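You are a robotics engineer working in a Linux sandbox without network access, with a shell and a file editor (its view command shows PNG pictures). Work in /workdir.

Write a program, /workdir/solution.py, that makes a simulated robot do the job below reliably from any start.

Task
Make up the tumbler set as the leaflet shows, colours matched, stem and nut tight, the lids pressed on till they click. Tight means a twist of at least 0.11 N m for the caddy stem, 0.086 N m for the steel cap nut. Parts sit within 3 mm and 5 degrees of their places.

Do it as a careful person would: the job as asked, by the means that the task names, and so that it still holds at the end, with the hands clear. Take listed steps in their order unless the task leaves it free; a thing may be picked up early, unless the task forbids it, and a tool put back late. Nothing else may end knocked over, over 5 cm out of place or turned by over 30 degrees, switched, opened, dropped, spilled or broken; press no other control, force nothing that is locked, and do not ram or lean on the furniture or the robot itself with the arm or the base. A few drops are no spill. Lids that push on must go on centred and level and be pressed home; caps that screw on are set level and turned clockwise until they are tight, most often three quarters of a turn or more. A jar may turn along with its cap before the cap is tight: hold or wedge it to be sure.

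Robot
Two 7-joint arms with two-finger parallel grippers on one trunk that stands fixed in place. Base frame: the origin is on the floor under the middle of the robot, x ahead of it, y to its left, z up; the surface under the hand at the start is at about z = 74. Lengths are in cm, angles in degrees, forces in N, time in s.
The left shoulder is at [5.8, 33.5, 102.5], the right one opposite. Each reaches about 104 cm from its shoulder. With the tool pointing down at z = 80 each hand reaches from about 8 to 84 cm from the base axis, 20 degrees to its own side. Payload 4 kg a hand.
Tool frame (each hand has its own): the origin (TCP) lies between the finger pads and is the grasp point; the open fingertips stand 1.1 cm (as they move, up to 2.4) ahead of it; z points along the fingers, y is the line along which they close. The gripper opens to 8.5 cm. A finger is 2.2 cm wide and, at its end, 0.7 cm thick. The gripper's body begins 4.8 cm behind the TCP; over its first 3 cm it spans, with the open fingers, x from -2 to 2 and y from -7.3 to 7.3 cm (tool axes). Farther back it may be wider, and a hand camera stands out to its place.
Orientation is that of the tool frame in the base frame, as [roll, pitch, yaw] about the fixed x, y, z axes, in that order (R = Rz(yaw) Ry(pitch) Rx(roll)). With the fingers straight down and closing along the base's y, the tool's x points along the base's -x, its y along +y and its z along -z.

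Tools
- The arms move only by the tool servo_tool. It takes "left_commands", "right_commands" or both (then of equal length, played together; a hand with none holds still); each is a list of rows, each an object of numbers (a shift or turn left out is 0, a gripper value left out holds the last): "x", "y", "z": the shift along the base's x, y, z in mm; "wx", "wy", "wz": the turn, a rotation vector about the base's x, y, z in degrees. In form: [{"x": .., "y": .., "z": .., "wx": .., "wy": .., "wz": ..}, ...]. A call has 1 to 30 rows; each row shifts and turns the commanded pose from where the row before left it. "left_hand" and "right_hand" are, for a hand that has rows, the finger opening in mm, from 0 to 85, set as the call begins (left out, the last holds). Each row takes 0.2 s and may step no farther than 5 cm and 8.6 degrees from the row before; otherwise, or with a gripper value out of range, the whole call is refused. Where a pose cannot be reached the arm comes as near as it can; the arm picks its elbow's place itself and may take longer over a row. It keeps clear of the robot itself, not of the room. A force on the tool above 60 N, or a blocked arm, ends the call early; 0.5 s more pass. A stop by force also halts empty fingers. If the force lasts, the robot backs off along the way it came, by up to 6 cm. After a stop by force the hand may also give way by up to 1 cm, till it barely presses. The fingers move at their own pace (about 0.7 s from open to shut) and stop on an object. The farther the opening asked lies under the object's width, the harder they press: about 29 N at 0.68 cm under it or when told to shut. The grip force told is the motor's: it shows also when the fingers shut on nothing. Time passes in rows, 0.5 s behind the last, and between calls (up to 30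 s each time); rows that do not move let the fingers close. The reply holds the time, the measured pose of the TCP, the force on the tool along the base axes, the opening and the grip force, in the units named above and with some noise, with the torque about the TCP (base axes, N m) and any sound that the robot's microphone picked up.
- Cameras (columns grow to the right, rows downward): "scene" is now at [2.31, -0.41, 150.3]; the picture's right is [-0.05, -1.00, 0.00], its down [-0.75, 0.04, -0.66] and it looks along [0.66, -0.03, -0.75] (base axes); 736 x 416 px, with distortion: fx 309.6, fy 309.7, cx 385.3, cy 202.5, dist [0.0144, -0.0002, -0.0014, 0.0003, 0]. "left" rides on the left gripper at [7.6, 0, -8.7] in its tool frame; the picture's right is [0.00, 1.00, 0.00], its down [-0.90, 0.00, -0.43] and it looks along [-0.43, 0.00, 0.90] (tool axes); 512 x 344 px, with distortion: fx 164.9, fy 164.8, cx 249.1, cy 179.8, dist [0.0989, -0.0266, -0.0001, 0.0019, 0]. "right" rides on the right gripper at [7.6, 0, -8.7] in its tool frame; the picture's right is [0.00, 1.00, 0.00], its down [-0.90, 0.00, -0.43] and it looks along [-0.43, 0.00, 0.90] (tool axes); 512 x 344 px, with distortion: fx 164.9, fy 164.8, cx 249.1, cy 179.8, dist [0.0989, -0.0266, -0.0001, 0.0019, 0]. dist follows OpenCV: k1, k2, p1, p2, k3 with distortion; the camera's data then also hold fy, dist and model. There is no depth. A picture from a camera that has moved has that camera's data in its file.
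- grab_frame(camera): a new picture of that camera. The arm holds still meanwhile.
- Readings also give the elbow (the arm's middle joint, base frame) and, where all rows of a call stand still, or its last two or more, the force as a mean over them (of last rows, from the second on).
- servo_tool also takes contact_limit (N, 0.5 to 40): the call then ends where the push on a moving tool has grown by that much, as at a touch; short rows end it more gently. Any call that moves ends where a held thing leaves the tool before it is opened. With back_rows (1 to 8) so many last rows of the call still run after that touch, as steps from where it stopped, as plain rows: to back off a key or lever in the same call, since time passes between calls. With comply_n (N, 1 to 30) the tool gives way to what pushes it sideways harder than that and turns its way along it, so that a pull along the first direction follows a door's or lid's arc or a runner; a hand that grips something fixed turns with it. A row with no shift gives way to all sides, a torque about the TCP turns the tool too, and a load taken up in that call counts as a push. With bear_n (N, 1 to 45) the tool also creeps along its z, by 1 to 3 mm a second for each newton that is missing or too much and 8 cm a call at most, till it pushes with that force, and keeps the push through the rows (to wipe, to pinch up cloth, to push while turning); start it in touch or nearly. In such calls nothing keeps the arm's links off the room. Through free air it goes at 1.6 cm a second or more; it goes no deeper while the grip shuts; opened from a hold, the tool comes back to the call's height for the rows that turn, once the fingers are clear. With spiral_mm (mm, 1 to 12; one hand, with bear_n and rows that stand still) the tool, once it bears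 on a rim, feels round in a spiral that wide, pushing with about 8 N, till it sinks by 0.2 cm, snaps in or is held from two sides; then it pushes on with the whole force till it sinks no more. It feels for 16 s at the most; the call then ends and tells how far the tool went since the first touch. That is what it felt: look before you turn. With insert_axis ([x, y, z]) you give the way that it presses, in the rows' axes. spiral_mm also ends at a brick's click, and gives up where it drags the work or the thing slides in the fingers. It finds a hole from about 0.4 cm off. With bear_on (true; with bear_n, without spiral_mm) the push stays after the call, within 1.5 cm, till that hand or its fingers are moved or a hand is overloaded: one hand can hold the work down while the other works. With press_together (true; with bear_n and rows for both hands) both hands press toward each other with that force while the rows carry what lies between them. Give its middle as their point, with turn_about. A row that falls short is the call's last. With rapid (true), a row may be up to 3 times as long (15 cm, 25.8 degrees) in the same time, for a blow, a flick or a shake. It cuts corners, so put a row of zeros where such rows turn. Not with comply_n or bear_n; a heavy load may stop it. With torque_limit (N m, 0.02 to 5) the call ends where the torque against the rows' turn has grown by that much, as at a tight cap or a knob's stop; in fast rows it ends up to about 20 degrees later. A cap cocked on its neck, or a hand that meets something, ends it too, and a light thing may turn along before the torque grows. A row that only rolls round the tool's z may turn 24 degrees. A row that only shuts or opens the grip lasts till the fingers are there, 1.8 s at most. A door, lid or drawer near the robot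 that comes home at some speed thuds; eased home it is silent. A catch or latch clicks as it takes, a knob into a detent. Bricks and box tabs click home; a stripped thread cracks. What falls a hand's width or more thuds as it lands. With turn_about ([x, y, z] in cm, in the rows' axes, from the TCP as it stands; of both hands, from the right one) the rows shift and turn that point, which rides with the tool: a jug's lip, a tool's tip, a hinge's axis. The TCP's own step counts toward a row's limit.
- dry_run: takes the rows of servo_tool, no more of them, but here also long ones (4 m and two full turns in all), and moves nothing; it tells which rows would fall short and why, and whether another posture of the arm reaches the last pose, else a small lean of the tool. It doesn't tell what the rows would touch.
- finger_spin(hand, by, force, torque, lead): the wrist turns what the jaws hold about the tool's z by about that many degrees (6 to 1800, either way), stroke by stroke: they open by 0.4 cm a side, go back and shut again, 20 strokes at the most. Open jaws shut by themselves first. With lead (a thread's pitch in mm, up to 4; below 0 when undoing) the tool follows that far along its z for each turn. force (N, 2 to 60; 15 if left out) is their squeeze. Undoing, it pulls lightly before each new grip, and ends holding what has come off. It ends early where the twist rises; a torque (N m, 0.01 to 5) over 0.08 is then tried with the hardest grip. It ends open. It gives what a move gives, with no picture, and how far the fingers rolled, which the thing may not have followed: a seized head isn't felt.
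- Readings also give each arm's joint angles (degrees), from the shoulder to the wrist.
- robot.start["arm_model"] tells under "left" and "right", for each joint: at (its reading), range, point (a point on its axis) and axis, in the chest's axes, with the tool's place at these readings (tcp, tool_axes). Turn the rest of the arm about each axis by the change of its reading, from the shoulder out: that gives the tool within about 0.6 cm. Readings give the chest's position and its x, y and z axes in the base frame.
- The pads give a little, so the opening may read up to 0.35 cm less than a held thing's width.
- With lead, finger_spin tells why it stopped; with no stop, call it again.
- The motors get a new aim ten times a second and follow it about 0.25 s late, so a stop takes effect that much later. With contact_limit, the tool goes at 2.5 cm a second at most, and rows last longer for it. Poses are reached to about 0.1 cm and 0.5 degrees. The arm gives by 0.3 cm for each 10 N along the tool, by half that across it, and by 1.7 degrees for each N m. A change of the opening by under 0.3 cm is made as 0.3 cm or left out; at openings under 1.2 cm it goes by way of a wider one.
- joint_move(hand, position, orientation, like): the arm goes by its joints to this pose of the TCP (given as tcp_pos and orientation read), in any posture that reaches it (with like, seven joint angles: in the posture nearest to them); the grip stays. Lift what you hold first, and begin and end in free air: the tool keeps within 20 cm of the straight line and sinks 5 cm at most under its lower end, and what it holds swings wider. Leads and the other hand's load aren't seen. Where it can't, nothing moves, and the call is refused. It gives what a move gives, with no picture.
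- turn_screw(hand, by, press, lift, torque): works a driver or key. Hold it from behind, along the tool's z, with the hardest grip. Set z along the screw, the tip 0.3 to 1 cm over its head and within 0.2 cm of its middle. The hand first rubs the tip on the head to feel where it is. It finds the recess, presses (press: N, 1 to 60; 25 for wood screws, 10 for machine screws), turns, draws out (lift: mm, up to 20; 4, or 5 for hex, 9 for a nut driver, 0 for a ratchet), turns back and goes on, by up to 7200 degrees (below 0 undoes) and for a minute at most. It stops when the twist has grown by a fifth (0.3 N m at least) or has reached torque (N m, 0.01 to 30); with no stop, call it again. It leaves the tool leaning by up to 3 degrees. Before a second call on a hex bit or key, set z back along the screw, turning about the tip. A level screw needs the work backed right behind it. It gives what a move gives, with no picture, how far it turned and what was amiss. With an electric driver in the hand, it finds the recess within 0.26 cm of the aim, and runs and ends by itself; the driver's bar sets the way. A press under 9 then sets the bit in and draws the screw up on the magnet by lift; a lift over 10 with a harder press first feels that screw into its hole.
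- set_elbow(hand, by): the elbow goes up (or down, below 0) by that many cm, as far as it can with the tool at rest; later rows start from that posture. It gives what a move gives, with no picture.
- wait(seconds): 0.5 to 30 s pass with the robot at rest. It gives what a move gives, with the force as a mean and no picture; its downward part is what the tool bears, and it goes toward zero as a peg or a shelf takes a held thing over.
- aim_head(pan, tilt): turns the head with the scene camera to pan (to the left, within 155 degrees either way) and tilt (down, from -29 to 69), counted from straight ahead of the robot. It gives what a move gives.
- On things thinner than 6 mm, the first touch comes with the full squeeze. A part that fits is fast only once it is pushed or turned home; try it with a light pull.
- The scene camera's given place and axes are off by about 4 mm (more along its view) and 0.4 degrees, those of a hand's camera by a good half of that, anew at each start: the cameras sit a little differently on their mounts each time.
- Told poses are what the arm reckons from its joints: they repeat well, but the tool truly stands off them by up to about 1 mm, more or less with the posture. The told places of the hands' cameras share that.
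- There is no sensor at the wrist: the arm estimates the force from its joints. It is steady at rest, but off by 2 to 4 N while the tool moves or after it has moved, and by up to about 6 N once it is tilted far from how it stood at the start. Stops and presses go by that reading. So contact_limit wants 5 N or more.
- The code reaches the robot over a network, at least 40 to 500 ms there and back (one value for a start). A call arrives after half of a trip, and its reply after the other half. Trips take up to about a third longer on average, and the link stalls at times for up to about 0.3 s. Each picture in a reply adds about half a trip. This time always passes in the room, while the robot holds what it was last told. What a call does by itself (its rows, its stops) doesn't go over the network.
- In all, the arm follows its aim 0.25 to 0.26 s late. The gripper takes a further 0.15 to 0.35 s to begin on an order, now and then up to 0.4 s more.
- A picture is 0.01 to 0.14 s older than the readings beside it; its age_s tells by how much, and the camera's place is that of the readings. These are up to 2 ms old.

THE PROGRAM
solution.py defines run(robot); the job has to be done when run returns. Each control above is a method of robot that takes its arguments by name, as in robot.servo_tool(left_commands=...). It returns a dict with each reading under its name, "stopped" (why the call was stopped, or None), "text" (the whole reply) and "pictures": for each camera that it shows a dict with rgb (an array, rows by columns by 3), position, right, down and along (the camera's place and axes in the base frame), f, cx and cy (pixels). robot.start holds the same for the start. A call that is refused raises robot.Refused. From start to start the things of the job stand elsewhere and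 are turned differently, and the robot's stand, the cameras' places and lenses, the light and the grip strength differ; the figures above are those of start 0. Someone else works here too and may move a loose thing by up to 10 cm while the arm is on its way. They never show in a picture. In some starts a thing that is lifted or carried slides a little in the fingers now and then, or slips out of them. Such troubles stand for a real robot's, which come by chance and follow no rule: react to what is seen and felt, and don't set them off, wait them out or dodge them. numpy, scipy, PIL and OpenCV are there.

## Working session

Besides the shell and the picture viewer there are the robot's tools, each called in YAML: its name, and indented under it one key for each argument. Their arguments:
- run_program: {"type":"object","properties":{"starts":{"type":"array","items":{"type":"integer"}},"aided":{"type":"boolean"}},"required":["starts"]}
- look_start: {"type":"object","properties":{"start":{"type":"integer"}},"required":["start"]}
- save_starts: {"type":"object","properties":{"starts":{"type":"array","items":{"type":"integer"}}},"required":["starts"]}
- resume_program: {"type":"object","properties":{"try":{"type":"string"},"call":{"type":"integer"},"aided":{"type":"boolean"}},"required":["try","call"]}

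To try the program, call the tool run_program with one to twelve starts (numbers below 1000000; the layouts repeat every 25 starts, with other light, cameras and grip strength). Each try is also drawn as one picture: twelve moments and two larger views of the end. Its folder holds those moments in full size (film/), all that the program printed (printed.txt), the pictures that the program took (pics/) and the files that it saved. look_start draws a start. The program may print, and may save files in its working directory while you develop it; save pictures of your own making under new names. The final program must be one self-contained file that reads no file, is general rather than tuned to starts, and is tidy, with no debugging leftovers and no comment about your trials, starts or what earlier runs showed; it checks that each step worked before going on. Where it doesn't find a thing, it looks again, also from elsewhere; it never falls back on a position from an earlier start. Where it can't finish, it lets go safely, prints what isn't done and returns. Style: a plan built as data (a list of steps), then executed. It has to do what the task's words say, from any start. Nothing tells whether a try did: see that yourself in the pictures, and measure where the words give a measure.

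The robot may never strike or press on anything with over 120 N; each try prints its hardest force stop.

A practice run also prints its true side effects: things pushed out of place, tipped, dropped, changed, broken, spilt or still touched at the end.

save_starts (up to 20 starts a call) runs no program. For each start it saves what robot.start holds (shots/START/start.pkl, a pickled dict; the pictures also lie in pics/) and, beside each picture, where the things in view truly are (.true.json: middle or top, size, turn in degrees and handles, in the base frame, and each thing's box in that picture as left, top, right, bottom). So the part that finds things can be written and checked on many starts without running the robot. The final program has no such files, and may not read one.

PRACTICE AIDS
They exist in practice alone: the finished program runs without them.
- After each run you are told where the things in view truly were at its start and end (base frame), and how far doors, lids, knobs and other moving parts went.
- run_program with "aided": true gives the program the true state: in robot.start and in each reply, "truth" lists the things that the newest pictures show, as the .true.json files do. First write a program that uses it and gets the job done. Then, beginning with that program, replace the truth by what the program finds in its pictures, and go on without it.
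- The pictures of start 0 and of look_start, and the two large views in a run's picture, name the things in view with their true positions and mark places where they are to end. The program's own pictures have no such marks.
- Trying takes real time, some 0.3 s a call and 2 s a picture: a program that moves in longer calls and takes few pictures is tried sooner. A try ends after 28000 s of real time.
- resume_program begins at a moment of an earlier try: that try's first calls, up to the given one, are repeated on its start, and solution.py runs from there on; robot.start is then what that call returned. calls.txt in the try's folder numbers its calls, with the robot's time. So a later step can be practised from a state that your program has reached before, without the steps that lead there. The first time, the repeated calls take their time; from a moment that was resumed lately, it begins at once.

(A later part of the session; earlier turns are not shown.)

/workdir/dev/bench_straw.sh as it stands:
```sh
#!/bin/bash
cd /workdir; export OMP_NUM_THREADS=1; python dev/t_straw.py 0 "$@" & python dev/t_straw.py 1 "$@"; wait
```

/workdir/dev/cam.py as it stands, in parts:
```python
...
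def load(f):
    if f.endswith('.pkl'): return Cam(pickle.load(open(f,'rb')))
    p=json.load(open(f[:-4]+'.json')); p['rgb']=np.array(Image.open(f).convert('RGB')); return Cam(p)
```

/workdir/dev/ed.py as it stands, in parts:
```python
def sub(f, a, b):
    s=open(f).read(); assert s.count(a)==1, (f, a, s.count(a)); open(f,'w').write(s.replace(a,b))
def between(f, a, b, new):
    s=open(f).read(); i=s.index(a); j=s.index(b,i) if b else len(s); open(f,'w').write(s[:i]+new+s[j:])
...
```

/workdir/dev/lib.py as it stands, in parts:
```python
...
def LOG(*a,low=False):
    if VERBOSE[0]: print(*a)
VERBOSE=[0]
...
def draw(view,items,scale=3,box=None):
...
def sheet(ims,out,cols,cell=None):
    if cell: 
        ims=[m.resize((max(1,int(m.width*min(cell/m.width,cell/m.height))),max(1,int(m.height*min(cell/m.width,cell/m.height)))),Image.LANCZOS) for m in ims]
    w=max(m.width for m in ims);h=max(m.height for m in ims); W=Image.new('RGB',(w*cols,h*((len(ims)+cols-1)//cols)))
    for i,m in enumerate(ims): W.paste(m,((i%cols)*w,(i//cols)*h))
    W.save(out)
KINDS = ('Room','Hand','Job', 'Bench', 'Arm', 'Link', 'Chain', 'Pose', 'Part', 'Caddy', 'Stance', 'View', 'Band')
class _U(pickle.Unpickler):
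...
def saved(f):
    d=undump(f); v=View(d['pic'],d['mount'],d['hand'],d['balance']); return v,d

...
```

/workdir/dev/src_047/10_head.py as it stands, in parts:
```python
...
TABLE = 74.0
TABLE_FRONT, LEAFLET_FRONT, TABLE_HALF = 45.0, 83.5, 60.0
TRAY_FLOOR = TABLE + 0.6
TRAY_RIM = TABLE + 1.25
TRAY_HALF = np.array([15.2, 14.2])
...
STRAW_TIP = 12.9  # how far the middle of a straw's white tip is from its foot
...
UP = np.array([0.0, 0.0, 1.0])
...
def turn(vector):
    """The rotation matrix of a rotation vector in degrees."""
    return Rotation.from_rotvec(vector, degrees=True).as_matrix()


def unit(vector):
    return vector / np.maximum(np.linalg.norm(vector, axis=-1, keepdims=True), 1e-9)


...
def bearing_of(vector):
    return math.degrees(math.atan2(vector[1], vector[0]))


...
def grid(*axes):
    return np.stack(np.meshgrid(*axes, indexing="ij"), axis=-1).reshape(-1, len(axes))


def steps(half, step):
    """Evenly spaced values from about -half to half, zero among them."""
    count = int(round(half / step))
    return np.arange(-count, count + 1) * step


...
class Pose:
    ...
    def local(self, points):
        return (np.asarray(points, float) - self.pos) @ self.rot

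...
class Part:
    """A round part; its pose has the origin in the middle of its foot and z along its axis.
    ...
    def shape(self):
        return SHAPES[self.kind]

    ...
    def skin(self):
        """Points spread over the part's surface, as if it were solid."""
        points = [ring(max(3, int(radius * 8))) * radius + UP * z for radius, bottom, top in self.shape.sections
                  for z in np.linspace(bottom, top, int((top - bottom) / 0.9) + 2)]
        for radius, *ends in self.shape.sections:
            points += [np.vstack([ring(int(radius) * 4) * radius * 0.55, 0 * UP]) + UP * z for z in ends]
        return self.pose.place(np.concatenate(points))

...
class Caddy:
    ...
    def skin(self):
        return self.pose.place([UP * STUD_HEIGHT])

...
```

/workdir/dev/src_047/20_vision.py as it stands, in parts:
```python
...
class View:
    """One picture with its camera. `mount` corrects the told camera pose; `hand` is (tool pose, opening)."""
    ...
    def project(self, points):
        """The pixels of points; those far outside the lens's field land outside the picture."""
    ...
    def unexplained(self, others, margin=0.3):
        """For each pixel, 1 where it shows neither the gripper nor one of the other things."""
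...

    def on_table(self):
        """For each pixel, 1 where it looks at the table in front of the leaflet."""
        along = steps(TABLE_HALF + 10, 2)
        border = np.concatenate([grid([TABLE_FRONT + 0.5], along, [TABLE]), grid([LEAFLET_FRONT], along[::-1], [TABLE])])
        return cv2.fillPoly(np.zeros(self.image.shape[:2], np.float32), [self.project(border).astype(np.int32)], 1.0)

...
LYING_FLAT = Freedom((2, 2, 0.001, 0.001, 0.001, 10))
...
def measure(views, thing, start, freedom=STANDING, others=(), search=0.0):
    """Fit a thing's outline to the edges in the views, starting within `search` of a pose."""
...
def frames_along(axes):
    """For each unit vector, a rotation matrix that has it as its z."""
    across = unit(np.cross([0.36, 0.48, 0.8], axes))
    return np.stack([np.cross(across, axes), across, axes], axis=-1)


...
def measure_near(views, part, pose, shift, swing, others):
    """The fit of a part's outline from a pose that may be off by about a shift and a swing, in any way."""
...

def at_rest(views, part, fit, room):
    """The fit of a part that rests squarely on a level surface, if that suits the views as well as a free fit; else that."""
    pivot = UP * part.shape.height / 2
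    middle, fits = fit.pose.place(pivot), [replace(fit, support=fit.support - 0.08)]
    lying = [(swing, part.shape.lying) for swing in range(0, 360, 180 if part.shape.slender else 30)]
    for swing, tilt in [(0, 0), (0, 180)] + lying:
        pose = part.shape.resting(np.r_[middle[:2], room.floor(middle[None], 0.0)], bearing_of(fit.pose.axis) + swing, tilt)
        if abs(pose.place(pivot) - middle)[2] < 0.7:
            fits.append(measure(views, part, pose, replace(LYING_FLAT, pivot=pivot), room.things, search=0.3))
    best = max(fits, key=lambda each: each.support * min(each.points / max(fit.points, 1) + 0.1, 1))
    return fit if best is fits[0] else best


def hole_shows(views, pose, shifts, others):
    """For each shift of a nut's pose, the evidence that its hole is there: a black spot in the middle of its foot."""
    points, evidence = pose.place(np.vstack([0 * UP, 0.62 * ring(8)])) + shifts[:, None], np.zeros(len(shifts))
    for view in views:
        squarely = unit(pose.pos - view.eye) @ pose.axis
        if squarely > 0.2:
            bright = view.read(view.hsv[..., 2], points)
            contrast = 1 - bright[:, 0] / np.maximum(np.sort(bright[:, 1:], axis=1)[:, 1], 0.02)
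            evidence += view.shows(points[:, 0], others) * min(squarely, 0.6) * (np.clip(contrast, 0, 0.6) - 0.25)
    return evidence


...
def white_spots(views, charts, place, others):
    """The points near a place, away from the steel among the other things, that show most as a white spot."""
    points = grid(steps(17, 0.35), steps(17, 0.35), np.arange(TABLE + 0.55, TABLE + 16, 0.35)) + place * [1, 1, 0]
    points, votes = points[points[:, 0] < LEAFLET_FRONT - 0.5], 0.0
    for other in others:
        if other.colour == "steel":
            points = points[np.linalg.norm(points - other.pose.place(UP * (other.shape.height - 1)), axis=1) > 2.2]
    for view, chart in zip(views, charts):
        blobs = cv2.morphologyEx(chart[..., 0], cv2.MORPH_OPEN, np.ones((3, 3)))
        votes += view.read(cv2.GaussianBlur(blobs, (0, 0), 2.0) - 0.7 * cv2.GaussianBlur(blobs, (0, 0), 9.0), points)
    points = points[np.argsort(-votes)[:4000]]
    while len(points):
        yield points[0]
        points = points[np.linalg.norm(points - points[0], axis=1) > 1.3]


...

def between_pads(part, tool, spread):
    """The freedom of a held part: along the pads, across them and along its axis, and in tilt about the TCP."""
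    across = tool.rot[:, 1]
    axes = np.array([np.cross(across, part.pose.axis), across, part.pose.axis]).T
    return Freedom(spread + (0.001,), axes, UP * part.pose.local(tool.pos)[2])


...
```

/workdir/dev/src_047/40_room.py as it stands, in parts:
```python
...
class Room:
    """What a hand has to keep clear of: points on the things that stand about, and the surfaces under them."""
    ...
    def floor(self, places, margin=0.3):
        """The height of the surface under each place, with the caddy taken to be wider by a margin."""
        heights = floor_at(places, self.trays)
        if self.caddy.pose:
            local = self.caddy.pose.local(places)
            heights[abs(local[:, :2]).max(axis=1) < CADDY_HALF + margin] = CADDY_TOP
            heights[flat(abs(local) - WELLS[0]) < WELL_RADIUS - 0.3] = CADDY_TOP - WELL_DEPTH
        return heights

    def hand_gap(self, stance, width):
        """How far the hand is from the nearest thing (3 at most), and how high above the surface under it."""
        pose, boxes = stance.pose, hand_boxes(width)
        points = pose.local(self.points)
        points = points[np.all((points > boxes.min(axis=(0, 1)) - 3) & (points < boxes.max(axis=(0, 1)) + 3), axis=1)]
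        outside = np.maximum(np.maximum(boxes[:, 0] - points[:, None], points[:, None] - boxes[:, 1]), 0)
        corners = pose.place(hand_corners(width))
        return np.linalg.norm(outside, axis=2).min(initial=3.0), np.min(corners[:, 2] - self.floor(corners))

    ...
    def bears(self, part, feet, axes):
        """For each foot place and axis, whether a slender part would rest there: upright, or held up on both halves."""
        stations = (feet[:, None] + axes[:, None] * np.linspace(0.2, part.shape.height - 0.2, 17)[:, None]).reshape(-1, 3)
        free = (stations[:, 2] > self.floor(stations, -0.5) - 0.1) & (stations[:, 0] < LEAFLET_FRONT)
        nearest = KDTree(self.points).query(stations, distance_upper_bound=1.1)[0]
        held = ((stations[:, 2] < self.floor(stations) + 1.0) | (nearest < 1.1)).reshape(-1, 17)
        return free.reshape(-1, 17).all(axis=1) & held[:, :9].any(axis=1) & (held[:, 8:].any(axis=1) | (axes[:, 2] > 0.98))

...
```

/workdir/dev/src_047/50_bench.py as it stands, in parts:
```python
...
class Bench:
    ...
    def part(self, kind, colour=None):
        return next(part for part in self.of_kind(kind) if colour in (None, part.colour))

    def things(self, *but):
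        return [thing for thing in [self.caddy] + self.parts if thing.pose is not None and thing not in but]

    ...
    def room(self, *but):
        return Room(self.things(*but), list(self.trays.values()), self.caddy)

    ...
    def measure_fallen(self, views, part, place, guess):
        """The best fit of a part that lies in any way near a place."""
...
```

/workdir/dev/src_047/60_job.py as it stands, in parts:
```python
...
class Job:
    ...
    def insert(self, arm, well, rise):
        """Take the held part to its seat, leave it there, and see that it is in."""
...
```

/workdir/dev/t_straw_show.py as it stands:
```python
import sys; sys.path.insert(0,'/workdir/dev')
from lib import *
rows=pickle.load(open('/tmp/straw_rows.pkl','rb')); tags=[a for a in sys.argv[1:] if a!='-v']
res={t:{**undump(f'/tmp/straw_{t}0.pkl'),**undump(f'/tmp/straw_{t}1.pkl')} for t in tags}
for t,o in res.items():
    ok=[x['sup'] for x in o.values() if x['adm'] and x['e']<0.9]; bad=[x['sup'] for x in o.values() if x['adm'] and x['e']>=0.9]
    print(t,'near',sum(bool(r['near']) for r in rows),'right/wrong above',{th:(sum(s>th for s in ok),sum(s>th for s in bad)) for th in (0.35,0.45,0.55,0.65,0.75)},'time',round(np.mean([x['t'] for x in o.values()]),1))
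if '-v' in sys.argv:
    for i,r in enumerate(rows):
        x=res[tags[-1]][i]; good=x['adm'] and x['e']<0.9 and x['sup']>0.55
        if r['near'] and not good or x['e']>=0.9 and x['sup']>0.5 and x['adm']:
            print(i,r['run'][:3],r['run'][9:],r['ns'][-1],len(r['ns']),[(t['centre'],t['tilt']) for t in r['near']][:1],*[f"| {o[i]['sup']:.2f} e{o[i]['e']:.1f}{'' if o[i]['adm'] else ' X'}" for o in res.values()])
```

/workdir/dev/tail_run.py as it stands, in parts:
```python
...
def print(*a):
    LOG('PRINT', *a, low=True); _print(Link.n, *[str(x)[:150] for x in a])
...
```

```bash
cd /workdir; export OMP_NUM_THREADS=1; python dev/t_straw_show.py a -v | tail -n +2; cat > /tmp/s_new.py <<'E'
def depths(self, things):
    """For each pixel, about how far off the nearest of the things is; 0 on the gripper."""
    points, chart = np.concatenate([thing.skin() for thing in things]), np.full(self.image.shape[:2], 200, np.float32)
    points = points[self.pose.local(points)[:, 2] > 1.0]
    for distance, pixel in sorted(zip(np.linalg.norm(points - self.eye, axis=1), self.project(points).astype(int).tolist()), reverse=True):
        cv2.circle(chart, pixel, int(0.7 * self.focal[0] / distance), distance, -1)
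    return np.maximum(chart, 200 * self.unexplained(things, 0.0)) * self.unexplained([])
View.depths = depths

def straw_chart(view, things):
    """For each pixel: how white it is, how grey, its brightness, whether one of the things should colour it, and its depth."""
    _, vivid, bright = view.hsv.transpose(2, 0, 1)
    table = view.read(view.hsv, grid(np.arange(46.0, 82), np.arange(-55.0, 50), [TABLE]))
    table = np.percentile(np.append(table[(table[:, 1] < 0.2) & (table[:, 2] > 0.4), 2], 1.0), 80)
    free = view.unexplained([thing for thing in things if thing.colour == "steel"])
    coloured = 1 - cv2.dilate(view.unexplained([thing for thing in things if thing.colour != "steel"], 0.0), np.ones((5, 5)))
    white = np.clip((bright / table - 1.05 + 0.45 * coloured) / 0.2, 0, 1) * np.clip((0.2 - vivid) / 0.06, 0, 1)
    return np.dstack([white * free * np.maximum(view.on_table(), coloured), np.clip((0.36 - vivid) / 0.12, 0, 1) * free,
                      np.log(bright + 0.1), coloured]).astype(np.float32), view.depths(things)


def straw_evidence(view, chart, depths, tips, axes):
    """For each place of a straw's tip and way of its axis: how well a view shows a white tip and a thin grey tube, and what share of each is not hidden."""
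    def read(along, aside):
        offsets = axes[:, None, None] * np.reshape(along, (-1, 1, 1)) + across[:, None, None] * np.reshape(aside, (-1, 1))
        return np.moveaxis(view.read(chart, tips[:, None, None] + offsets), -1, 0)

    across, stations = unit(np.cross(axes, view.eye - tips)), -np.arange(1.9, STRAW_TIP, 0.9)
    points = tips[:, None] + axes[:, None] * np.r_[-1.0, 0, 1.0, stations][:, None]
    shown = view.read(depths, points) > np.linalg.norm(points - view.eye, axis=2) - 1.3
    tip_mask = np.array([[-0.7, 1, 1, -0.7]] * 3 + [[0, -0.9, -0.9, 0]]) / 6
    white = read([-1.0, 0, 1.0, 2.2], [-0.9, -0.35, 0.35, 0.9])[0] * tip_mask
    tip = np.sum(white.sum(axis=2) * shown[:, [0, 1, 2, 2]], axis=1)
    _, grey, bright, coloured = read(stations, [-0.75, -0.2, 0, 0.2, 0.75])
    flanks = bright[..., ::4] * grey[..., ::4] + bright[..., ::-4] * (1 - grey[..., ::4])
    ridge = np.sqrt(np.prod(bright[..., 1:4, None] - flanks[..., None, :], axis=-1).max(axis=2, initial=0.0))
    line = np.maximum(ridge / (ridge + 0.12) * grey[..., ::4].mean(axis=2), 0.7 * coloured[..., 2])
    tube = np.mean(line * grey[..., 1:4].mean(axis=2) * shown[:, 3:], axis=1)
    return np.maximum(tip, 0), tube, shown[:, :3].mean(axis=1), shown[:, 3:].mean(axis=1)


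def white_spots(views, charts, place, others):
    """The points near a place, away from the steel among the other things, that show most as a white spot."""
    points = grid(steps(17, 0.35), steps(17, 0.35), np.arange(TABLE + 0.55, TABLE + 16.5, 0.35)) + place * [1, 1, 0]
    points, votes, voters = points[points[:, 0] < LEAFLET_FRONT - 0.5], 0.0, 0.0
    for other in others:
        if other.colour == "steel":
            points = points[np.linalg.norm(points - other.pose.place(UP * (other.shape.height - 1)), axis=1) > 2.2]
    for view, (chart, depths) in zip(views, charts):
        blobs = cv2.morphologyEx(chart[..., 0], cv2.MORPH_OPEN, np.ones((3, 3)))
        spot = cv2.GaussianBlur(blobs, (0, 0), 2.0) - 0.7 * cv2.GaussianBlur(blobs, (0, 0), 9.0)
        spot, depth = view.read(np.dstack([spot, depths]), points).T
        shown = depth > np.linalg.norm(points - view.eye, axis=1) - 0.3
        votes, voters = votes + spot * shown, voters + HID + (1 - HID) * shown
    points = points[np.argsort(-votes / voters)[:4000]]
    while len(points):
        yield points[0]
        points = points[np.linalg.norm(points - points[0], axis=1) > 1.3]
HID = 0.5

def bedded(self, part, middle, azimuth):
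    """The pose in which a slender part lies across the surfaces at a place, pointing toward an azimuth."""
    half, way, slopes = part.shape.height / 2, turn(UP * azimuth)[:, 0], steps(0.3, 0.004)
    radii, along = np.array([(radius, z - half) for radius, *ends in part.shape.sections for z in np.linspace(*ends, 40)]).T
    rises = np.max(self.floor(middle + way * along[:, None], 0.0) + radii - slopes[:, None] * along, axis=1)
    axis = unit(way + UP * slopes[rises.argmin()])
    return Pose(np.r_[middle[:2], rises.min()] - half * axis, frames_along(axis))
Room.bedded = bedded
_floor_at = floor_at
def floor_at2(places, trays):
    heights = np.full(len(places), TABLE)
    for tray in trays:
        inside = np.min(TRAY_HALF - abs(tray.local(places)[:, :2]), axis=1)
        heights[inside > 0] = TRAY_FLOOR
        heights[abs(inside) < 0.3] = TRAY_RIM
    return heights

def resting_fits(views, part, fit, room):
    """A free fit, marked down a little, and the fits of the ways in which the part may rest squarely about there."""
    pivot, azimuth = UP * part.shape.height / 2, bearing_of(fit.pose.axis)
    middle = fit.pose.place(pivot)
    place = np.r_[middle[:2], room.floor(middle[None], 0.0)]
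    poses = [part.shape.resting(place, azimuth, tilt) for tilt in (0, 180)]
    if part.shape.slender:
        globals()['floor_at'] = floor_at2
        poses += [room.bedded(part, middle, azimuth + swing) for swing in (0, 180)]
        globals()['floor_at'] = _floor_at
    else:
        poses += [part.shape.resting(place, azimuth + swing, 90) for swing in range(0, 360, 30)]
    return [replace(fit, support=fit.support - 0.08)] + [
        measure(views, part, pose, replace(LYING_FLAT, pivot=pivot), room.things, search=0.3)
        for pose in poses if abs(pose.place(pivot) - middle)[2] < (1.4 if part.shape.slender else 0.7)]

def measure_straw(views, straw, place, guess, room):
    def evidence(tips, axes):
        means = np.mean([straw_evidence(view, *chart, tips, axes) for view, chart in zip(views, charts)], axis=0)
        return means[:2] / (HID + (1 - HID) * means[2:])

    random, charts, rough = np.random.default_rng(0), [straw_chart(view, room.things) for view in views], []
    for tip in islice(white_spots(views, charts, place, room.things), 14):
        axes = unit(random.normal(size=(9000, 3)) * np.array([[1, 1, 1], [1, 1, 0.2]])[np.arange(9000) % 2])
        tips = tip + random.normal(0, 0.25, axes.shape)
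        for scatter in (0.4, 0.3, 0.2, 0.12, 0.06, 0.0):
            resting, scores = room.bears(straw, tips - STRAW_TIP * axes, axes), np.zeros(len(axes))
            scores[resting] = evidence(tips[resting], axes[resting]).prod(axis=0)
            best = np.repeat(np.argsort(-scores)[:8], 50)
            tips = tips[best] + random.normal(0, scatter, (len(best), 3))
            axes = unit(axes[best] + random.normal(0, scatter / 10, (len(best), 3)))
        rough.append((-scores.max(), len(rough), Pose(tips[0] - STRAW_TIP * axes[0], frames_along(axes[0]))))
    fits = []
    for pose in [pose for *_, pose in sorted(rough)[:5]] + [guess]:
        for fit in resting_fits(views, straw, measure_near(views, straw, pose, 0.4, 2.5, room.things), room):
            tip, tube = evidence(fit.pose.place([UP * STRAW_TIP]), fit.pose.axis[None])[:, 0]
            resting = room.bears(straw, fit.pose.pos[None], fit.pose.axis[None])[0]
            fits.append(replace(fit, support=fit.support + 0.75 * tip + 0.3 * tube - (0.35 if resting else 0.65)))
            LOG("   straw", fit.pose.place(UP * 7.1), fit.pose.axis, round(fit.support, 2), fit.points, round(tip, 2), round(tube, 2), resting)
    return max(fits, key=lambda fit: fit.support * min(fit.points / 40, 1))
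E
sed -n 18,27p src/10_head.py; time bash dev/bench_straw.sh b /tmp/s_new.py
```

```text
3 044 0 906 3 [([66.2, -8.2, 75.4], 92)] | 0.46 e0.5
29 044 1 1442 3 [([58.8, -37.2, 75.1], 89)] | 0.32 e0.7
35 044 2 1310 3 [([67.5, -5.0, 76.2], 75)] | 0.32 e11.7
47 044 5 1167 3 [([63.3, -13.5, 74.5], 89)] | 0.51 e0.2
50 044 5 1329 3 [([63.4, -13.6, 74.5], 89)] | 0.52 e0.1
63 044 7 866 3 [([67.0, -0.2, 76.2], 96)] | 0.96 e1.9
65 044 7 947 3 [([71.6, -21.7, 75.3], 96)] | 0.75 e1.4 X
70 044 7 1099 3 [([57.9, -19.4, 80.5], 27)] | 0.34 e4.7
71 044 7 1395 3 [([71.0, -40.6, 82.9], 9)] | 0.35 e16.3
72 044 7 1457 3 [([71.0, -40.6, 82.9], 9)] | 0.31 e16.8
77 046 12 1097 3 [([82.3, -3.0, 74.5], 89)] | 0.07 e22.8
78 046 12 1158 3 [([82.3, -3.0, 74.5], 89)] | 0.13 e22.6
79 046 12 1407 3 [([57.6, -3.6, 83.1], 13)] | 0.09 e19.9
80 046 12 1431 3 [([57.6, -3.6, 83.1], 13)] | 0.21 e15.8
89 046 13 1068 3 [([68.1, 1.5, 76.0], 76)] | 0.46 e21.4
98 046 13 1338 3 [([55.4, -1.5, 76.6], 89)] | 0.90 e0.2 X
99 046 13 1351 6 [([55.4, -1.5, 76.6], 89)] | 0.89 e0.2 X
101 046 15 1017 3 [([83.8, 0.7, 74.5], 89)] | 0.14 e26.1 X
102 046 15 1091 3 [([83.8, 0.7, 74.5], 89)] | 0.05 e27.2
109 046 15 1566 3 [([71.6, -24.9, 75.1], 89)] | 0.23 e27.0
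124 046 20 914 3 [([60.9, -5.1, 76.6], 89)] | 0.16 e15.9 X
125 046 20 937 3 [([60.9, -5.1, 76.6], 89)] | 0.20 e19.5 X
126 046 20 994 6 [([60.9, -5.1, 76.6], 89)] | 0.37 e1.4
145 046 22 1340 3 [([54.8, -13.0, 83.1], 14)] | 0.26 e18.6
146 046 22 1353 3 [([54.8, -13.0, 83.1], 14)] | 0.32 e15.9
160 047 20 924 3 [([60.9, -5.1, 76.6], 89)] | 0.19 e11.8
161 047 20 947 3 [([60.9, -5.1, 76.6], 89)] | 0.47 e12.2
162 047 20 959 6 [([60.9, -5.1, 76.6], 89)] | 0.28 e12.8
163 048 110 901 3 [([71.7, -8.5, 75.1], 94)] | 0.59 e1.0 X
164 048 110 911 3 [([71.7, -8.5, 75.1], 94)] | 0.30 e1.1 X
165 048 110 995 6 [([71.7, -8.5, 75.1], 94)] | 0.50 e1.0 X
167 048 110 1316 6 [([71.7, -8.5, 75.1], 94)] | 0.76 e1.3
174 048 111 951 3 [([64.5, 13.1, 75.9], 96)] | 0.41 e0.5
183 048 114 1003 3 [([83.1, 1.2, 74.5], 89)] | 0.23 e25.7 X
188 048 114 1439 3 [([57.8, -14.5, 76.6], 89)] | 0.66 e0.9
190 048 114 1478 3 [([58.3, -16.8, 76.5], 88)] | 0.27 e5.6
208 048 118 1000 3 [([55.5, 2.0, 86.5], 90)] | 0.56 e6.2
209 048 118 1014 6 [([55.5, 2.0, 86.5], 90)] | 0.53 e0.2
211 048 118 1361 3 [([59.3, 1.4, 83.2], 10)] | 0.65 e2.3
212 048 118 1373 6 [([59.3, 1.4, 83.2], 10)] | 0.92 e1.0
217 048 118 1613 3 [([57.1, -5.2, 77.3], 81)] | -0.28 e13.3 X
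218 048 118 1712 6 [([57.1, -5.2, 77.3], 81)] | 0.47 e0.7
234 048 119 1435 3 [([53.3, 1.1, 83.1], 11)] | 0.12 e25.7
235 048 119 1498 3 [([53.3, 1.1, 83.1], 11)] | 0.25 e10.4
268 048 117 1314 3 [] | 0.66 e99.0
269 048 117 1351 6 [] | 0.67 e99.0
# ----------------------------------------------------------------------------------------------
# What the kit and the robot measure
# ----------------------------------------------------------------------------------------------

TABLE = 74.0
TABLE_FRONT, LEAFLET_FRONT, TABLE_HALF = 45.0, 83.5, 60.0
TRAY_FLOOR = TABLE + 0.6
TRAY_RIM = TABLE + 1.25
TRAY_HALF = np.array([15.2, 14.2])
CADDY_TOP = TABLE + 2.2
Still running in the background as job /tmp/bash_jobs.1000/b8154d49df62 (pid 19726).
```

```bash
cd /workdir; export OMP_NUM_THREADS=1; python dev/t_straw_show.py a b -v | sed 's/np.int64//g'
```

```text
a near 236 right/wrong above {0.35: ((205), (14)), 0.45: ((204), (11)), 0.55: ((199), (8)), 0.65: ((196), (7)), 0.75: ((182), (3))} time 3.6
b near 236 right/wrong above {0.35: ((217), (13)), 0.45: ((215), (8)), 0.55: ((207), (5)), 0.65: ((203), (5)), 0.75: ((182), (2))} time 4.4
3 044 0 906 3 [([66.2, -8.2, 75.4], 92)] | 0.46 e0.5 | 0.53 e0.3
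6 044 0 1073 3 [([80.5, 0.2, 74.5], 89)] | 1.05 e0.2 | 0.98 e1.1
29 044 1 1442 3 [([58.8, -37.2, 75.1], 89)] | 0.32 e0.7 | 0.51 e0.6
47 044 5 1167 3 [([63.3, -13.5, 74.5], 89)] | 0.51 e0.2 | 0.43 e0.4
50 044 5 1329 3 [([63.4, -13.6, 74.5], 89)] | 0.52 e0.1 | 0.75 e2.1
71 044 7 1395 3 [([71.0, -40.6, 82.9], 9)] | 0.35 e16.3 | 0.14 e16.6
72 044 7 1457 3 [([71.0, -40.6, 82.9], 9)] | 0.31 e16.8 | 0.17 e19.7
77 046 12 1097 3 [([82.3, -3.0, 74.5], 89)] | 0.07 e22.8 | 0.09 e31.1
78 046 12 1158 3 [([82.3, -3.0, 74.5], 89)] | 0.13 e22.6 | 0.15 e14.6
79 046 12 1407 3 [([57.6, -3.6, 83.1], 13)] | 0.09 e19.9 | 0.10 e15.7
80 046 12 1431 3 [([57.6, -3.6, 83.1], 13)] | 0.21 e15.8 | 0.19 e7.7
98 046 13 1338 3 [([55.4, -1.5, 76.6], 89)] | 0.90 e0.2 X | 0.80 e0.2 X
99 046 13 1351 6 [([55.4, -1.5, 76.6], 89)] | 0.89 e0.2 X | 0.82 e0.2 X
101 046 15 1017 3 [([83.8, 0.7, 74.5], 89)] | 0.14 e26.1 X | -0.08 e14.9
102 046 15 1091 3 [([83.8, 0.7, 74.5], 89)] | 0.05 e27.2 | -0.05 e19.5
109 046 15 1566 3 [([71.6, -24.9, 75.1], 89)] | 0.23 e27.0 | 0.20 e27.7
124 046 20 914 3 [([60.9, -5.1, 76.6], 89)] | 0.16 e15.9 X | 0.26 e23.5
125 046 20 937 3 [([60.9, -5.1, 76.6], 89)] | 0.20 e19.5 X | 0.22 e12.5
126 046 20 994 6 [([60.9, -5.1, 76.6], 89)] | 0.37 e1.4 | 0.51 e1.3 X
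145 046 22 1340 3 [([54.8, -13.0, 83.1], 14)] | 0.26 e18.6 | 0.19 e17.3
146 046 22 1353 3 [([54.8, -13.0, 83.1], 14)] | 0.32 e15.9 | 0.46 e0.4
160 047 20 924 3 [([60.9, -5.1, 76.6], 89)] | 0.19 e11.8 | 0.39 e23.8
161 047 20 947 3 [([60.9, -5.1, 76.6], 89)] | 0.47 e12.2 | 0.40 e15.4 X
162 047 20 959 6 [([60.9, -5.1, 76.6], 89)] | 0.28 e12.8 | 0.52 e0.2
183 048 114 1003 3 [([83.1, 1.2, 74.5], 89)] | 0.23 e25.7 X | 0.11 e27.8
184 048 114 1310 3 [([65.6, -17.4, 80.8], 19)] | 0.92 e0.2 | 0.25 e4.6
190 048 114 1478 3 [([58.3, -16.8, 76.5], 88)] | 0.27 e5.6 | 0.46 e0.4
194 048 117 991 3 [([72.6, -12.5, 74.5], 89)] | 1.18 e0.2 | 1.09 e1.1
208 048 118 1000 3 [([55.5, 2.0, 86.5], 90)] | 0.56 e6.2 | 0.55 e3.4
209 048 118 1014 6 [([55.5, 2.0, 86.5], 90)] | 0.53 e0.2 | 0.48 e0.4
210 048 118 1029 3 [([55.5, 2.0, 86.5], 90)] | 0.56 e0.2 | 0.54 e0.3
216 048 118 1601 3 [([57.1, -5.2, 77.3], 81)] | 0.60 e0.8 | 0.51 e0.7
217 048 118 1613 3 [([57.1, -5.2, 77.3], 81)] | -0.28 e13.3 X | 0.37 e3.5
218 048 118 1712 6 [([57.1, -5.2, 77.3], 81)] | 0.47 e0.7 | 0.43 e2.2
234 048 119 1435 3 [([53.3, 1.1, 83.1], 11)] | 0.12 e25.7 | 0.19 e10.3
235 048 119 1498 3 [([53.3, 1.1, 83.1], 11)] | 0.25 e10.4 | 0.26 e6.0
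248 044 6 1187 3 [] | 0.37 e0.7 X | 0.52 e15.6
268 048 117 1314 3 [] | 0.66 e99.0 | 0.73 e99.0
269 048 117 1351 6 [] | 0.67 e99.0 | 0.72 e99.0
```

```bash
cd /workdir; export OMP_NUM_THREADS=1; cat > dev/t_straw_one.py <<'E'
# usage: t_straw_one.py extra.py i j ...   (prints the candidates, draws the views round the true place)
import sys; sys.path.insert(0,'/workdir/dev')
import lib,os
from lib import *
exec(open(sys.argv[1]).read(), lib.__dict__)
rows=pickle.load(open('/tmp/straw_rows.pkl','rb')); ims=[]; VERBOSE[0]=int(os.environ.get('V',1))
for i in map(int,sys.argv[2:]):
    r=rows[i]; vs=[saved(f"runs/{r['run']}/v{n:03d}.pkl") for n in r['ns']]; b=vs[-1][1]['bench']; vs=[v for v,_ in vs]
    print(i,[(t['centre'],t['tilt']) for t in r['truth']])
    p=Part('straw','steel'); f=b.measure_fallen(vs,p,r['place'],Pose(r['place'])); p.pose=f.pose; print(' ->',p.middle,f.pose.axis,round(f.support,2),f.points)
    c=np.array(r['near'][0]['centre']) if r['near'] else p.middle
    for v in vs[-3:]:
        px=np.clip(v.project(c),[110,80],[402,264]); ims.append(draw(v,[(p,p.pose,b.things())] if os.environ.get('M') else [],2,np.r_[px-[110,80],px+[110,80]]))
sheet(ims,'/tmp/a.png',3)
E
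python dev/t_straw_one.py /tmp/s_new.py 194 50 184 | awk '!/straw \[/ || $(NF-4)>0.45' | uniq | cut -c1-110 | head -40; V=0 python dev/t_straw_one.py /tmp/s_new.py 268 71 79 145
```

```text
194 [([72.6, -12.5, 74.5], 89)]
   straw [ 72.43 -12.49  74.12] [-0.16  0.99  0.07] 0.62 364 0.71 0.65 False
   straw [ 72.42 -12.6   75.14] [-0.15  0.99 -0.07] 0.64 366 0.81 0.64 True
   straw [ 72.45 -12.99  75.14] [ 0.13 -0.99  0.1 ] 0.61 404 0.04 0.65 True
   straw [ 81.82 -12.92  74.64] [ 0.07 -1.    0.05] 0.48 414 0.56 0.39 True
   straw [ 82.08 -12.89  74.53] [ 0.04 -1.    0.02] 0.58 417 0.53 0.16 True
   straw [ 82.06 -12.9   74.53] [-0.02  1.    0.02] 0.58 372 0.11 0.04 True
   straw [ 81.99 -23.28  74.9 ] [0.01 1.   0.  ] 0.51 392 0.32 0.31 True
   straw [ 82.11 -23.71  74.53] [0.   1.   0.02] 0.57 407 0.25 0.36 True
   straw [ 82.11 -22.89  74.53] [ 0.   -1.    0.02] 0.57 364 0.09 0.33 True
   straw [ 82.01 -20.55  74.87] [ 0.01  1.   -0.02] 0.53 371 0.31 0.31 True
   straw [ 82.14 -20.19  74.53] [0.01 1.   0.02] 0.59 376 0.3 0.36 True
   straw [ 82.12 -20.18  74.53] [ 0.   -1.    0.02] 0.61 372 0.02 0.25 True
   straw [ 82.1  -13.31  74.71] [ 0.03  1.   -0.04] 0.56 372 0.4 0.08 True
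   straw [ 82.17 -12.98  74.53] [0.02 1.   0.02] 0.58 372 0.42 0.05 True
   straw [ 82.14 -12.89  74.53] [-0.   -1.    0.02] 0.48 410 0.37 0.04 True
   straw [ 73.87 -20.31  81.7 ] [0. 0. 1.] 0.48 230 0.0 0.29 True
   straw [ 73.14 -20.39  81.7 ] [ 0. -0. -1.] 0.46 352 0.0 0.38 False
 -> [ 72.42 -12.6   75.14] [-0.15  0.99 -0.07] 1.09 366
50 [([63.4, -13.6, 74.5], 89), ([57.5, -6.0, 76.6], 89)]
   straw [57.5  -5.95 76.59] [-0.49  0.87  0.02] 0.73 203 0.01 0.43 True
   straw [57.5  -5.96 76.71] [-0.48  0.88  0.02] 0.68 219 0.12 0.46 True
   straw [57.48 -5.98 76.73] [ 0.5  -0.87  0.02] 0.61 279 0.06 0.38 True
   straw [82.21 -5.12 75.04] [-0.04 -1.    0.04] 0.6 257 0.0 0.15 False
   straw [ 82.37 -12.24  74.95] [-0. -1.  0.] 0.57 185 0.0 0.29 True
   straw [ 82.41 -12.61  74.53] [ 0.01 -1.    0.02] 0.55 187 0.05 0.54 True
   straw [56.54 -4.32 76.72] [ 0.51 -0.86  0.02] 0.63 222 0.0 0.38 True
   straw [56.48 -4.15 76.73] [-0.49  0.87  0.02] 0.67 173 0.42 0.38 True
   straw [ 63.28 -13.69  74.68] [-1.    0.01  0.04] 0.5 371 0.16 0.39 True
   straw [ 63.43 -13.59  74.53] [-1.    0.03  0.02] 0.57 374 0.2 0.43 True
   straw [ 63.31 -13.71  74.53] [ 1.   -0.03  0.02] 0.47 382 0.01 0.41 True
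 -> [56.48 -4.15 76.73] [-0.49  0.87  0.02] 0.75 173
184 [([83.1, 1.2, 74.5], 89), ([65.6, -17.4, 80.8], 19)]
 -> [ 64.03 -16.33  84.95] [0.21 0.25 0.95] 0.25 215
268 []
 -> [82.2   0.4  74.53] [0.01 1.   0.02] 0.73 366
71 [([57.4, -17.3, 76.6], 89), ([71.0, -40.6, 82.9], 9)]
 -> [ 76.57 -35.57  76.91] [-0.01 -1.   -0.05] 0.14 201
79 [([82.3, -3.0, 74.5], 89), ([57.6, -3.6, 83.1], 13)]
 -> [56.92 -5.25 83.3 ] [ 0. -0. -1.] 0.1 181
145 [([54.8, -13.0, 83.1], 14)]
 -> [55.85 -9.68 83.3 ] [-0. -0. -1.] 0.19 255
```

View /tmp/a.png

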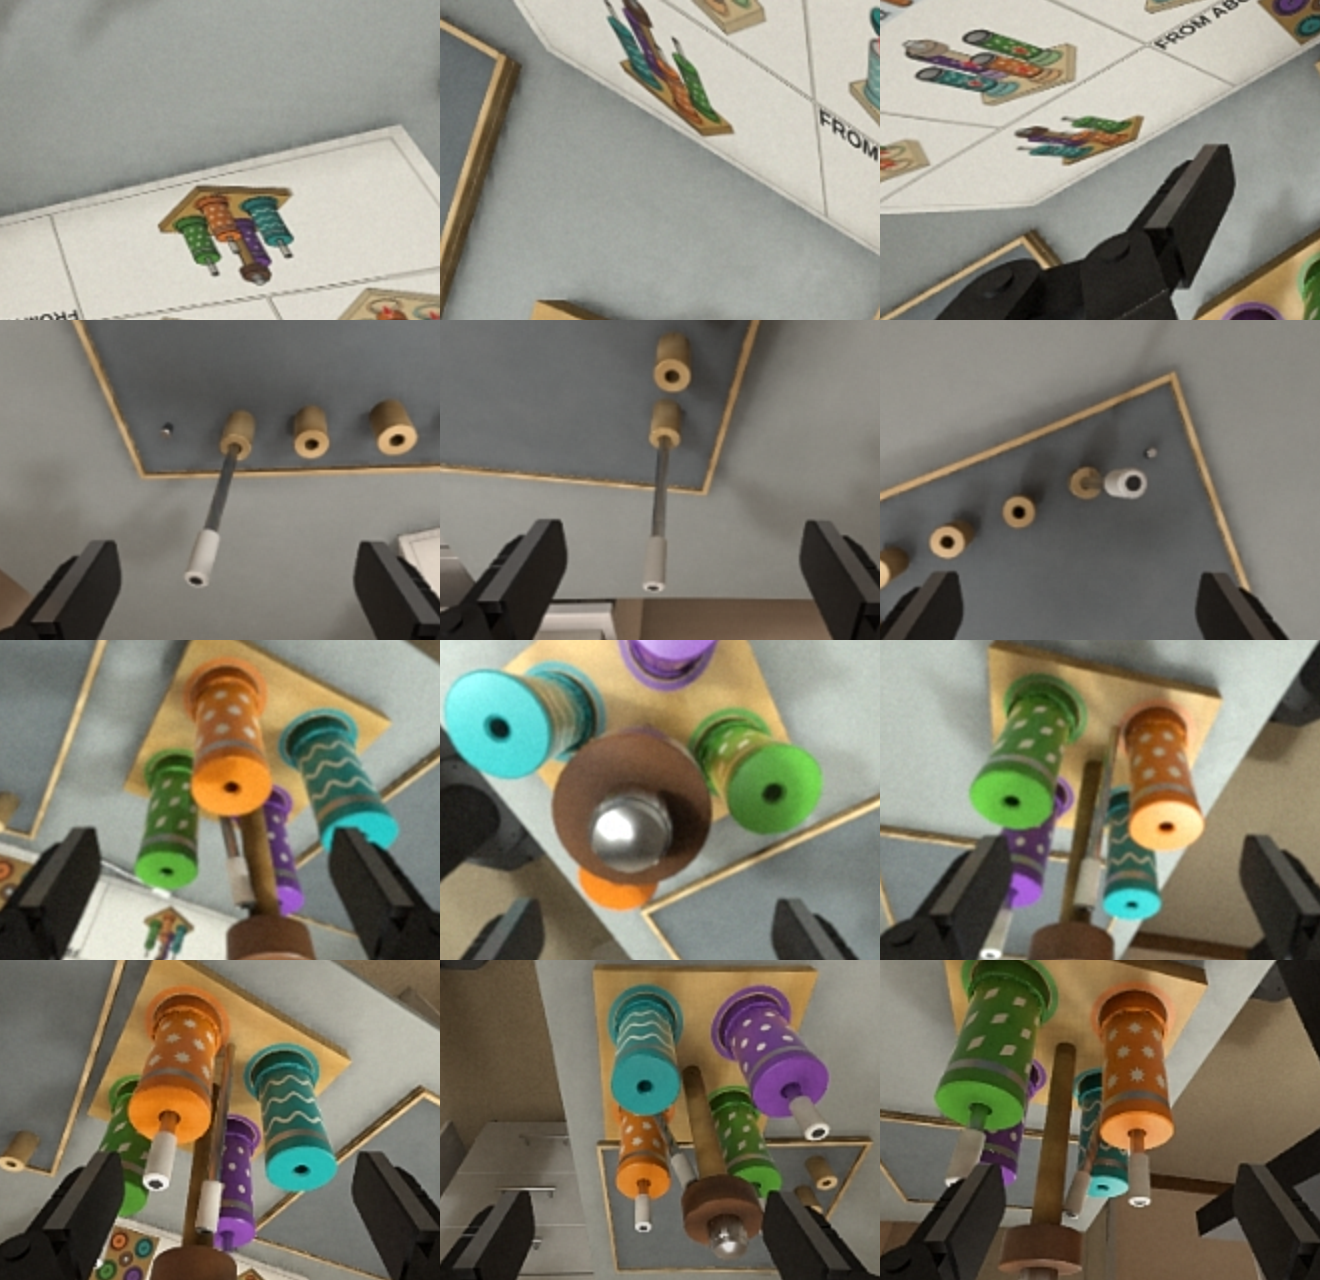

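```bash
cd /workdir; export OMP_NUM_THREADS=1; cat > /tmp/e1.py <<'E'
exec(open('dev/ed.py').read())
between(V,'def at_rest(','def hole_shows(','''def resting_fits(views, part, fit, room):
    """A free fit, marked down a little, and the fits of the ways in which the part may rest on the surfaces there."""
    pivot, azimuth, shape = UP * part.shape.height / 2, bearing_of(fit.pose.axis), part.shape
    middle, swings = fit.pose.place(pivot), range(0, 360, 180 if shape.slender else 30)
    place = np.r_[middle[:2], room.floor(middle[None], 0.0)]
    poses = [shape.resting(place, azimuth, tilt) for tilt in (0, 180)]
    poses += [shape.resting(place, azimuth + swing, shape.lying) for swing in swings]
    poses = [pose for pose in poses if abs(pose.place(pivot) - middle)[2] < 0.9]
    if shape.slender and 70 < fit.pose.tilt < 110:
        bridging = (room.bedded(shape, middle, azimuth + swing) for swing in swings)
        poses += [pose for pose in bridging if abs(pose.tilt - shape.lying) > 1]
    freedom = replace(LYING_FLAT, pivot=pivot)
    return [replace(fit, support=fit.support - 0.08)] + [measure(views, part, pose, freedom, room.things, 0.3) for pose in poses]


def at_rest(views, part, fit, room):
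    """The fit of a part that rests on the surfaces under it, if that suits the views as well as a free fit; else that."""
    fits = resting_fits(views, part, fit, room)
    best = max(fits, key=lambda each: each.support * min(each.points / max(fit.points, 1) + 0.1, 1))
    return fit if best is fits[0] else best


''')
between(V,'def straw_chart(','def between_pads(','''class StrawChart:
    """What speaks for a straw in a view: a white tip, the dark mouth in its end, and a thin grey tube."""

    def __init__(self, view, things):
        _, vivid, bright = view.hsv.transpose(2, 0, 1)
        table = view.read(view.hsv, grid(np.arange(46.0, 82), np.arange(-55.0, 50), [TABLE]))
        table = np.percentile(np.append(table[(table[:, 1] < 0.2) & (table[:, 2] > 0.4), 2], 1.0), 80)
        free = view.unexplained([thing for thing in things if thing.colour == "steel"])
        plain = view.unexplained([thing for thing in things if thing.colour != "steel"], 0.0)
        coloured, shade = 1 - cv2.dilate(plain, np.ones((5, 5))), np.log(bright + 0.1)
        white = np.clip((bright / table - 1.05 + 0.45 * coloured) / 0.2, 0, 1) * np.clip((0.2 - vivid) / 0.06, 0, 1) * free
        filled = cv2.morphologyEx(np.dstack([shade, white]), cv2.MORPH_CLOSE, cv2.getStructuringElement(2, (13, 13)))
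        self.view, self.depths = view, view.depths(things)
        self.white = (white * np.maximum(view.on_table(), coloured)).astype(np.float32)
        self.mouth = cv2.GaussianBlur(np.clip((filled[..., 0] - shade) / 0.5 - 0.5, 0, 1) * filled[..., 1], (0, 0), 1.2)
        self.shades = np.dstack([np.clip((0.36 - vivid) / 0.12, 0, 1) * free, shade, coloured]).astype(np.float32)

    def shows(self, points, margin):
        return self.view.read(self.depths, points) > np.linalg.norm(points - self.view.eye, axis=-1) - margin

    def spots(self, tips):
        """How much each place shows as a white spot, or as the tip of a standing straw; and whether it is in sight."""
        blobs = cv2.morphologyEx(self.white, cv2.MORPH_OPEN, np.ones((3, 3)))
        spots = cv2.GaussianBlur(blobs, (0, 0), 2.0) - 0.7 * cv2.GaussianBlur(blobs, (0, 0), 9.0)
        mouths = self.view.read(self.mouth, tips + 1.3 * UP) * (tips[:, 2] > TABLE + 11)
        shown = self.shows(tips, 0.6)
        return np.maximum(self.view.read(spots, tips), mouths) * shown, shown

    def evidence(self, tips, axes):
        """For each place of the tip and way of the axis, how well the tip and the tube show, and their shares in sight."""
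        def read(chart, along, aside):
            offsets = axes[:, None, None] * np.reshape(along, (-1, 1, 1)) + across[:, None, None] * np.reshape(aside, (-1, 1))
            return self.view.read(chart, tips[:, None, None] + offsets)

        sight, stations = unit(self.view.eye - tips), -np.arange(1.9, STRAW_TIP, 0.9)
        across = unit(np.cross(axes, sight))
        shown = self.shows(tips[:, None] + axes[:, None] * np.r_[-1.0, 0, 1.0, stations][:, None], 1.3)
        tip_mask = np.array([[-0.7, 1, 1, -0.7]] * 3 + [[0, -0.9, -0.9, 0]]) / 6 * shown[:, [0, 1, 2, 2], None]
        tip = np.sum(read(self.white, [-1.0, 0, 1.0, 2.2], [-0.9, -0.35, 0.35, 0.9]) * tip_mask, axis=(1, 2))
        mouth = 0.7 * read(self.mouth, 1.3, 0)[:, 0, 0] * shown[:, 2] * (np.sum(axes * sight, axis=1) > 0.3)
        grey, shade, coloured = np.moveaxis(read(self.shades, stations, [-0.75, -0.2, 0, 0.2, 0.75]), -1, 0)
        flanks = shade[..., ::4] * grey[..., ::4] + shade[..., ::-4] * (1 - grey[..., ::4])
        ridge = np.sqrt(np.prod(shade[..., 1:4, None] - flanks[..., None, :], axis=-1).max(axis=2, initial=0.0))
        line = np.maximum(ridge / (ridge + 0.12) * grey[..., ::4].mean(axis=2), 0.7 * coloured[..., 2])
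        tube = np.mean(line * grey[..., 1:4].mean(axis=2) * shown[:, 3:], axis=1)
        return (np.maximum(tip, mouth), tube), (shown[:, :3].mean(axis=1), shown[:, 3:].mean(axis=1))


def pooled(opinions):
    """The mean of some views' (value, share in sight), in which what is hidden counts half."""
    value, shown = np.mean(opinions, axis=0)
    return 2 * value / (1 + shown)


def likely_tips(charts, place, others):
    """The points near a place, away from the steel among the other things, that look most like a straw's tip."""
    points = grid(steps(17, 0.35), steps(17, 0.35), np.arange(TABLE + 0.55, TABLE + 16.5, 0.35)) + place * [1, 1, 0]
    points = points[points[:, 0] < LEAFLET_FRONT - 0.5]
    for other in others:
        if other.colour == "steel":
            points = points[np.linalg.norm(points - other.pose.place(UP * (other.shape.height - 1)), axis=1) > 2.2]
    points = points[np.argsort(-pooled([chart.spots(points) for chart in charts]))[:4000]]
    while len(points):
        yield points[0]
        points = points[np.linalg.norm(points - points[0], axis=1) > 1.3]


def measure_straw(views, straw, place, guess, room):
    """The best fit of a straw that rests near a place; its support counts the tip's and the tube's shades too.

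    For each likely tip, random poses that have their tip there are bred from the best so far.
    """
    def evidence(tips, axes):
        return pooled([chart.evidence(tips, axes) for chart in charts])

    random, charts, rough = np.random.default_rng(0), [StrawChart(view, room.things) for view in views], []
    for tip in islice(likely_tips(charts, place, room.things), 14):
        axes = unit(random.normal(size=(9000, 3)) * np.array([[1, 1, 1], [1, 1, 0.2]])[np.arange(9000) % 2])
        tips = tip + random.normal(0, 0.25, axes.shape)
        for scatter in (0.4, 0.3, 0.2, 0.12, 0.06, 0.0):
            resting, scores = room.bears(straw, tips - STRAW_TIP * axes, axes), np.zeros(len(axes))
            scores[resting] = evidence(tips[resting], axes[resting]).prod(axis=0)
            best = np.repeat(np.argsort(-scores)[:8], 50)
            tips = tips[best] + random.normal(0, scatter, (len(best), 3))
            axes = unit(axes[best] + random.normal(0, scatter / 10, (len(best), 3)))
        rough.append((-scores.max(), len(rough), Pose(tips[0] - STRAW_TIP * axes[0], frames_along(axes[0]))))
    fits = []
    for pose in [pose for *_, pose in sorted(rough)[:6]] + [guess]:
        for fit in resting_fits(views, straw, measure_near(views, straw, pose, 0.4, 2.5, room.things), room):
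            tip, tube = evidence(fit.pose.place([UP * STRAW_TIP]), fit.pose.axis[None])[:, 0]
            resting = room.bears(straw, fit.pose.pos[None], fit.pose.axis[None])[0]
            fits.append(replace(fit, support=fit.support + 0.75 * tip + 0.3 * tube - (0.35 if resting else 0.65)))
            LOG("   straw", fit.pose.place(UP * 7.1), fit.pose.axis, round(fit.support, 2), fit.points, round(tip, 2), round(tube, 2), resting)
    return max(fits, key=lambda fit: fit.support * min(fit.points / 40, 1))


''')
sub(V,'''    def on_table(self):''','''    def depths(self, things):
        """For each pixel, about how far off the nearest of the things is; 0 on the gripper."""
        points, chart = np.concatenate([thing.skin() for thing in things]), np.full(self.image.shape[:2], 200, np.float32)
        points = points[self.pose.local(points)[:, 2] > 1.0]
        distances, pixels = np.linalg.norm(points - self.eye, axis=1), self.project(points).astype(int).tolist()
        for distance, pixel in sorted(zip(distances, pixels), reverse=True):
            cv2.circle(chart, pixel, int(0.7 * self.focal[0] / distance), distance, -1)
        return np.maximum(chart, 200 * self.unexplained(things, 0.0)) * self.unexplained([])

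    def on_table(self):''')
sub(R,'''    def hand_gap(self''','''    def bedded(self, shape, middle, azimuth):
        """The pose in which a slender shape lies across the surfaces and rims at a place, pointing toward an azimuth."""
        half, way, slopes = shape.height / 2, turn(UP * azimuth)[:, 0], steps(0.3, 0.004)
        radii, along = np.array([(radius, z - half) for radius, *ends in shape.sections for z in np.linspace(*ends, 40)]).T
        places = middle + way * along[:, None]
        heights = self.floor(places, 0.0)
        for tray in self.trays:
            heights[abs(np.min(TRAY_HALF - abs(tray.local(places)[:, :2]), axis=1)) < 0.3] = TRAY_RIM
        rises = np.max(heights + radii - slopes[:, None] * along, axis=1)
        axis = unit(way + UP * slopes[rises.argmin()])
        return Pose(np.r_[middle[:2], rises.min()] - half * axis, frames_along(axis))

    def hand_gap(self''')
sub(R,'''        """For each foot place and axis, whether a slender part would rest there: upright, or held up on both halves."""
''','''        """For each foot place and axis, whether a slender part would rest there: upright, or held up on both halves.

        What runs along the foot of the leaflet is its border.
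        """
''')
sub(R,'''        return free.reshape(-1, 17).all(axis=1) & held[:, :9].any(axis=1) & (held[:, 8:].any(axis=1) | (axes[:, 2] > 0.98))''','''        return (free.reshape(-1, 17).all(axis=1) & (stations[8::17, 0] < LEAFLET_FRONT - 2)
                & held[:, :9].any(axis=1) & (held[:, 8:].any(axis=1) | (axes[:, 2] > 0.98)))''')
sub('dev/lib.py',"KINDS = ('Room'","KINDS = ('Room'")
E
python /tmp/e1.py; sed -i 's/cv2.getStructuringElement(2, (13, 13))/disc/; s/^        filled = cv2.morphologyEx(np.dstack(\[shade, white\])/        disc = cv2.getStructuringElement(cv2.MORPH_ELLIPSE, (13, 13))\n&/' src/20_vision.py; : > /tmp/none.py; V=0 python dev/t_straw_one.py /tmp/none.py 194 6 184 268 71 79 145 234 162
```

```text
194 [([72.6, -12.5, 74.5], 89)]
 -> [ 72.44 -12.54  74.52] [-0.16  0.99  0.02] 1.16 369
6 [([80.5, 0.2, 74.5], 89)]
 -> [80.7   0.09 74.52] [0.34 0.94 0.02] 1.05 392
184 [([83.1, 1.2, 74.5], 89), ([65.6, -17.4, 80.8], 19)]
 -> [ 65.74 -17.45  80.9 ] [-0.18  0.26  0.95] 0.93 390
268 []
 -> [ 81.47 -16.61  74.52] [0.17 0.99 0.02] 0.48 375
71 [([57.4, -17.3, 76.6], 89), ([71.0, -40.6, 82.9], 9)]
 -> [ 76.47 -35.9   77.29] [ 0.01 -0.98 -0.17] 0.09 220
79 [([82.3, -3.0, 74.5], 89), ([57.6, -3.6, 83.1], 13)]
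 -> [51.11  2.49 84.18] [-0.34  0.64 -0.69] 0.07 291
145 [([54.8, -13.0, 83.1], 14)]
 -> [ 56.48 -12.16  83.3 ] [ 0. -0.  1.] 0.32 244
234 [([53.3, 1.1, 83.1], 11)]
 -> [58.52 -0.58 83.3 ] [-0. -0.  1.] 0.38 55
162 [([60.9, -5.1, 76.6], 89)]
 -> [60.93 -5.09 76.5 ] [-1.    0.02  0.03] 0.52 313
```

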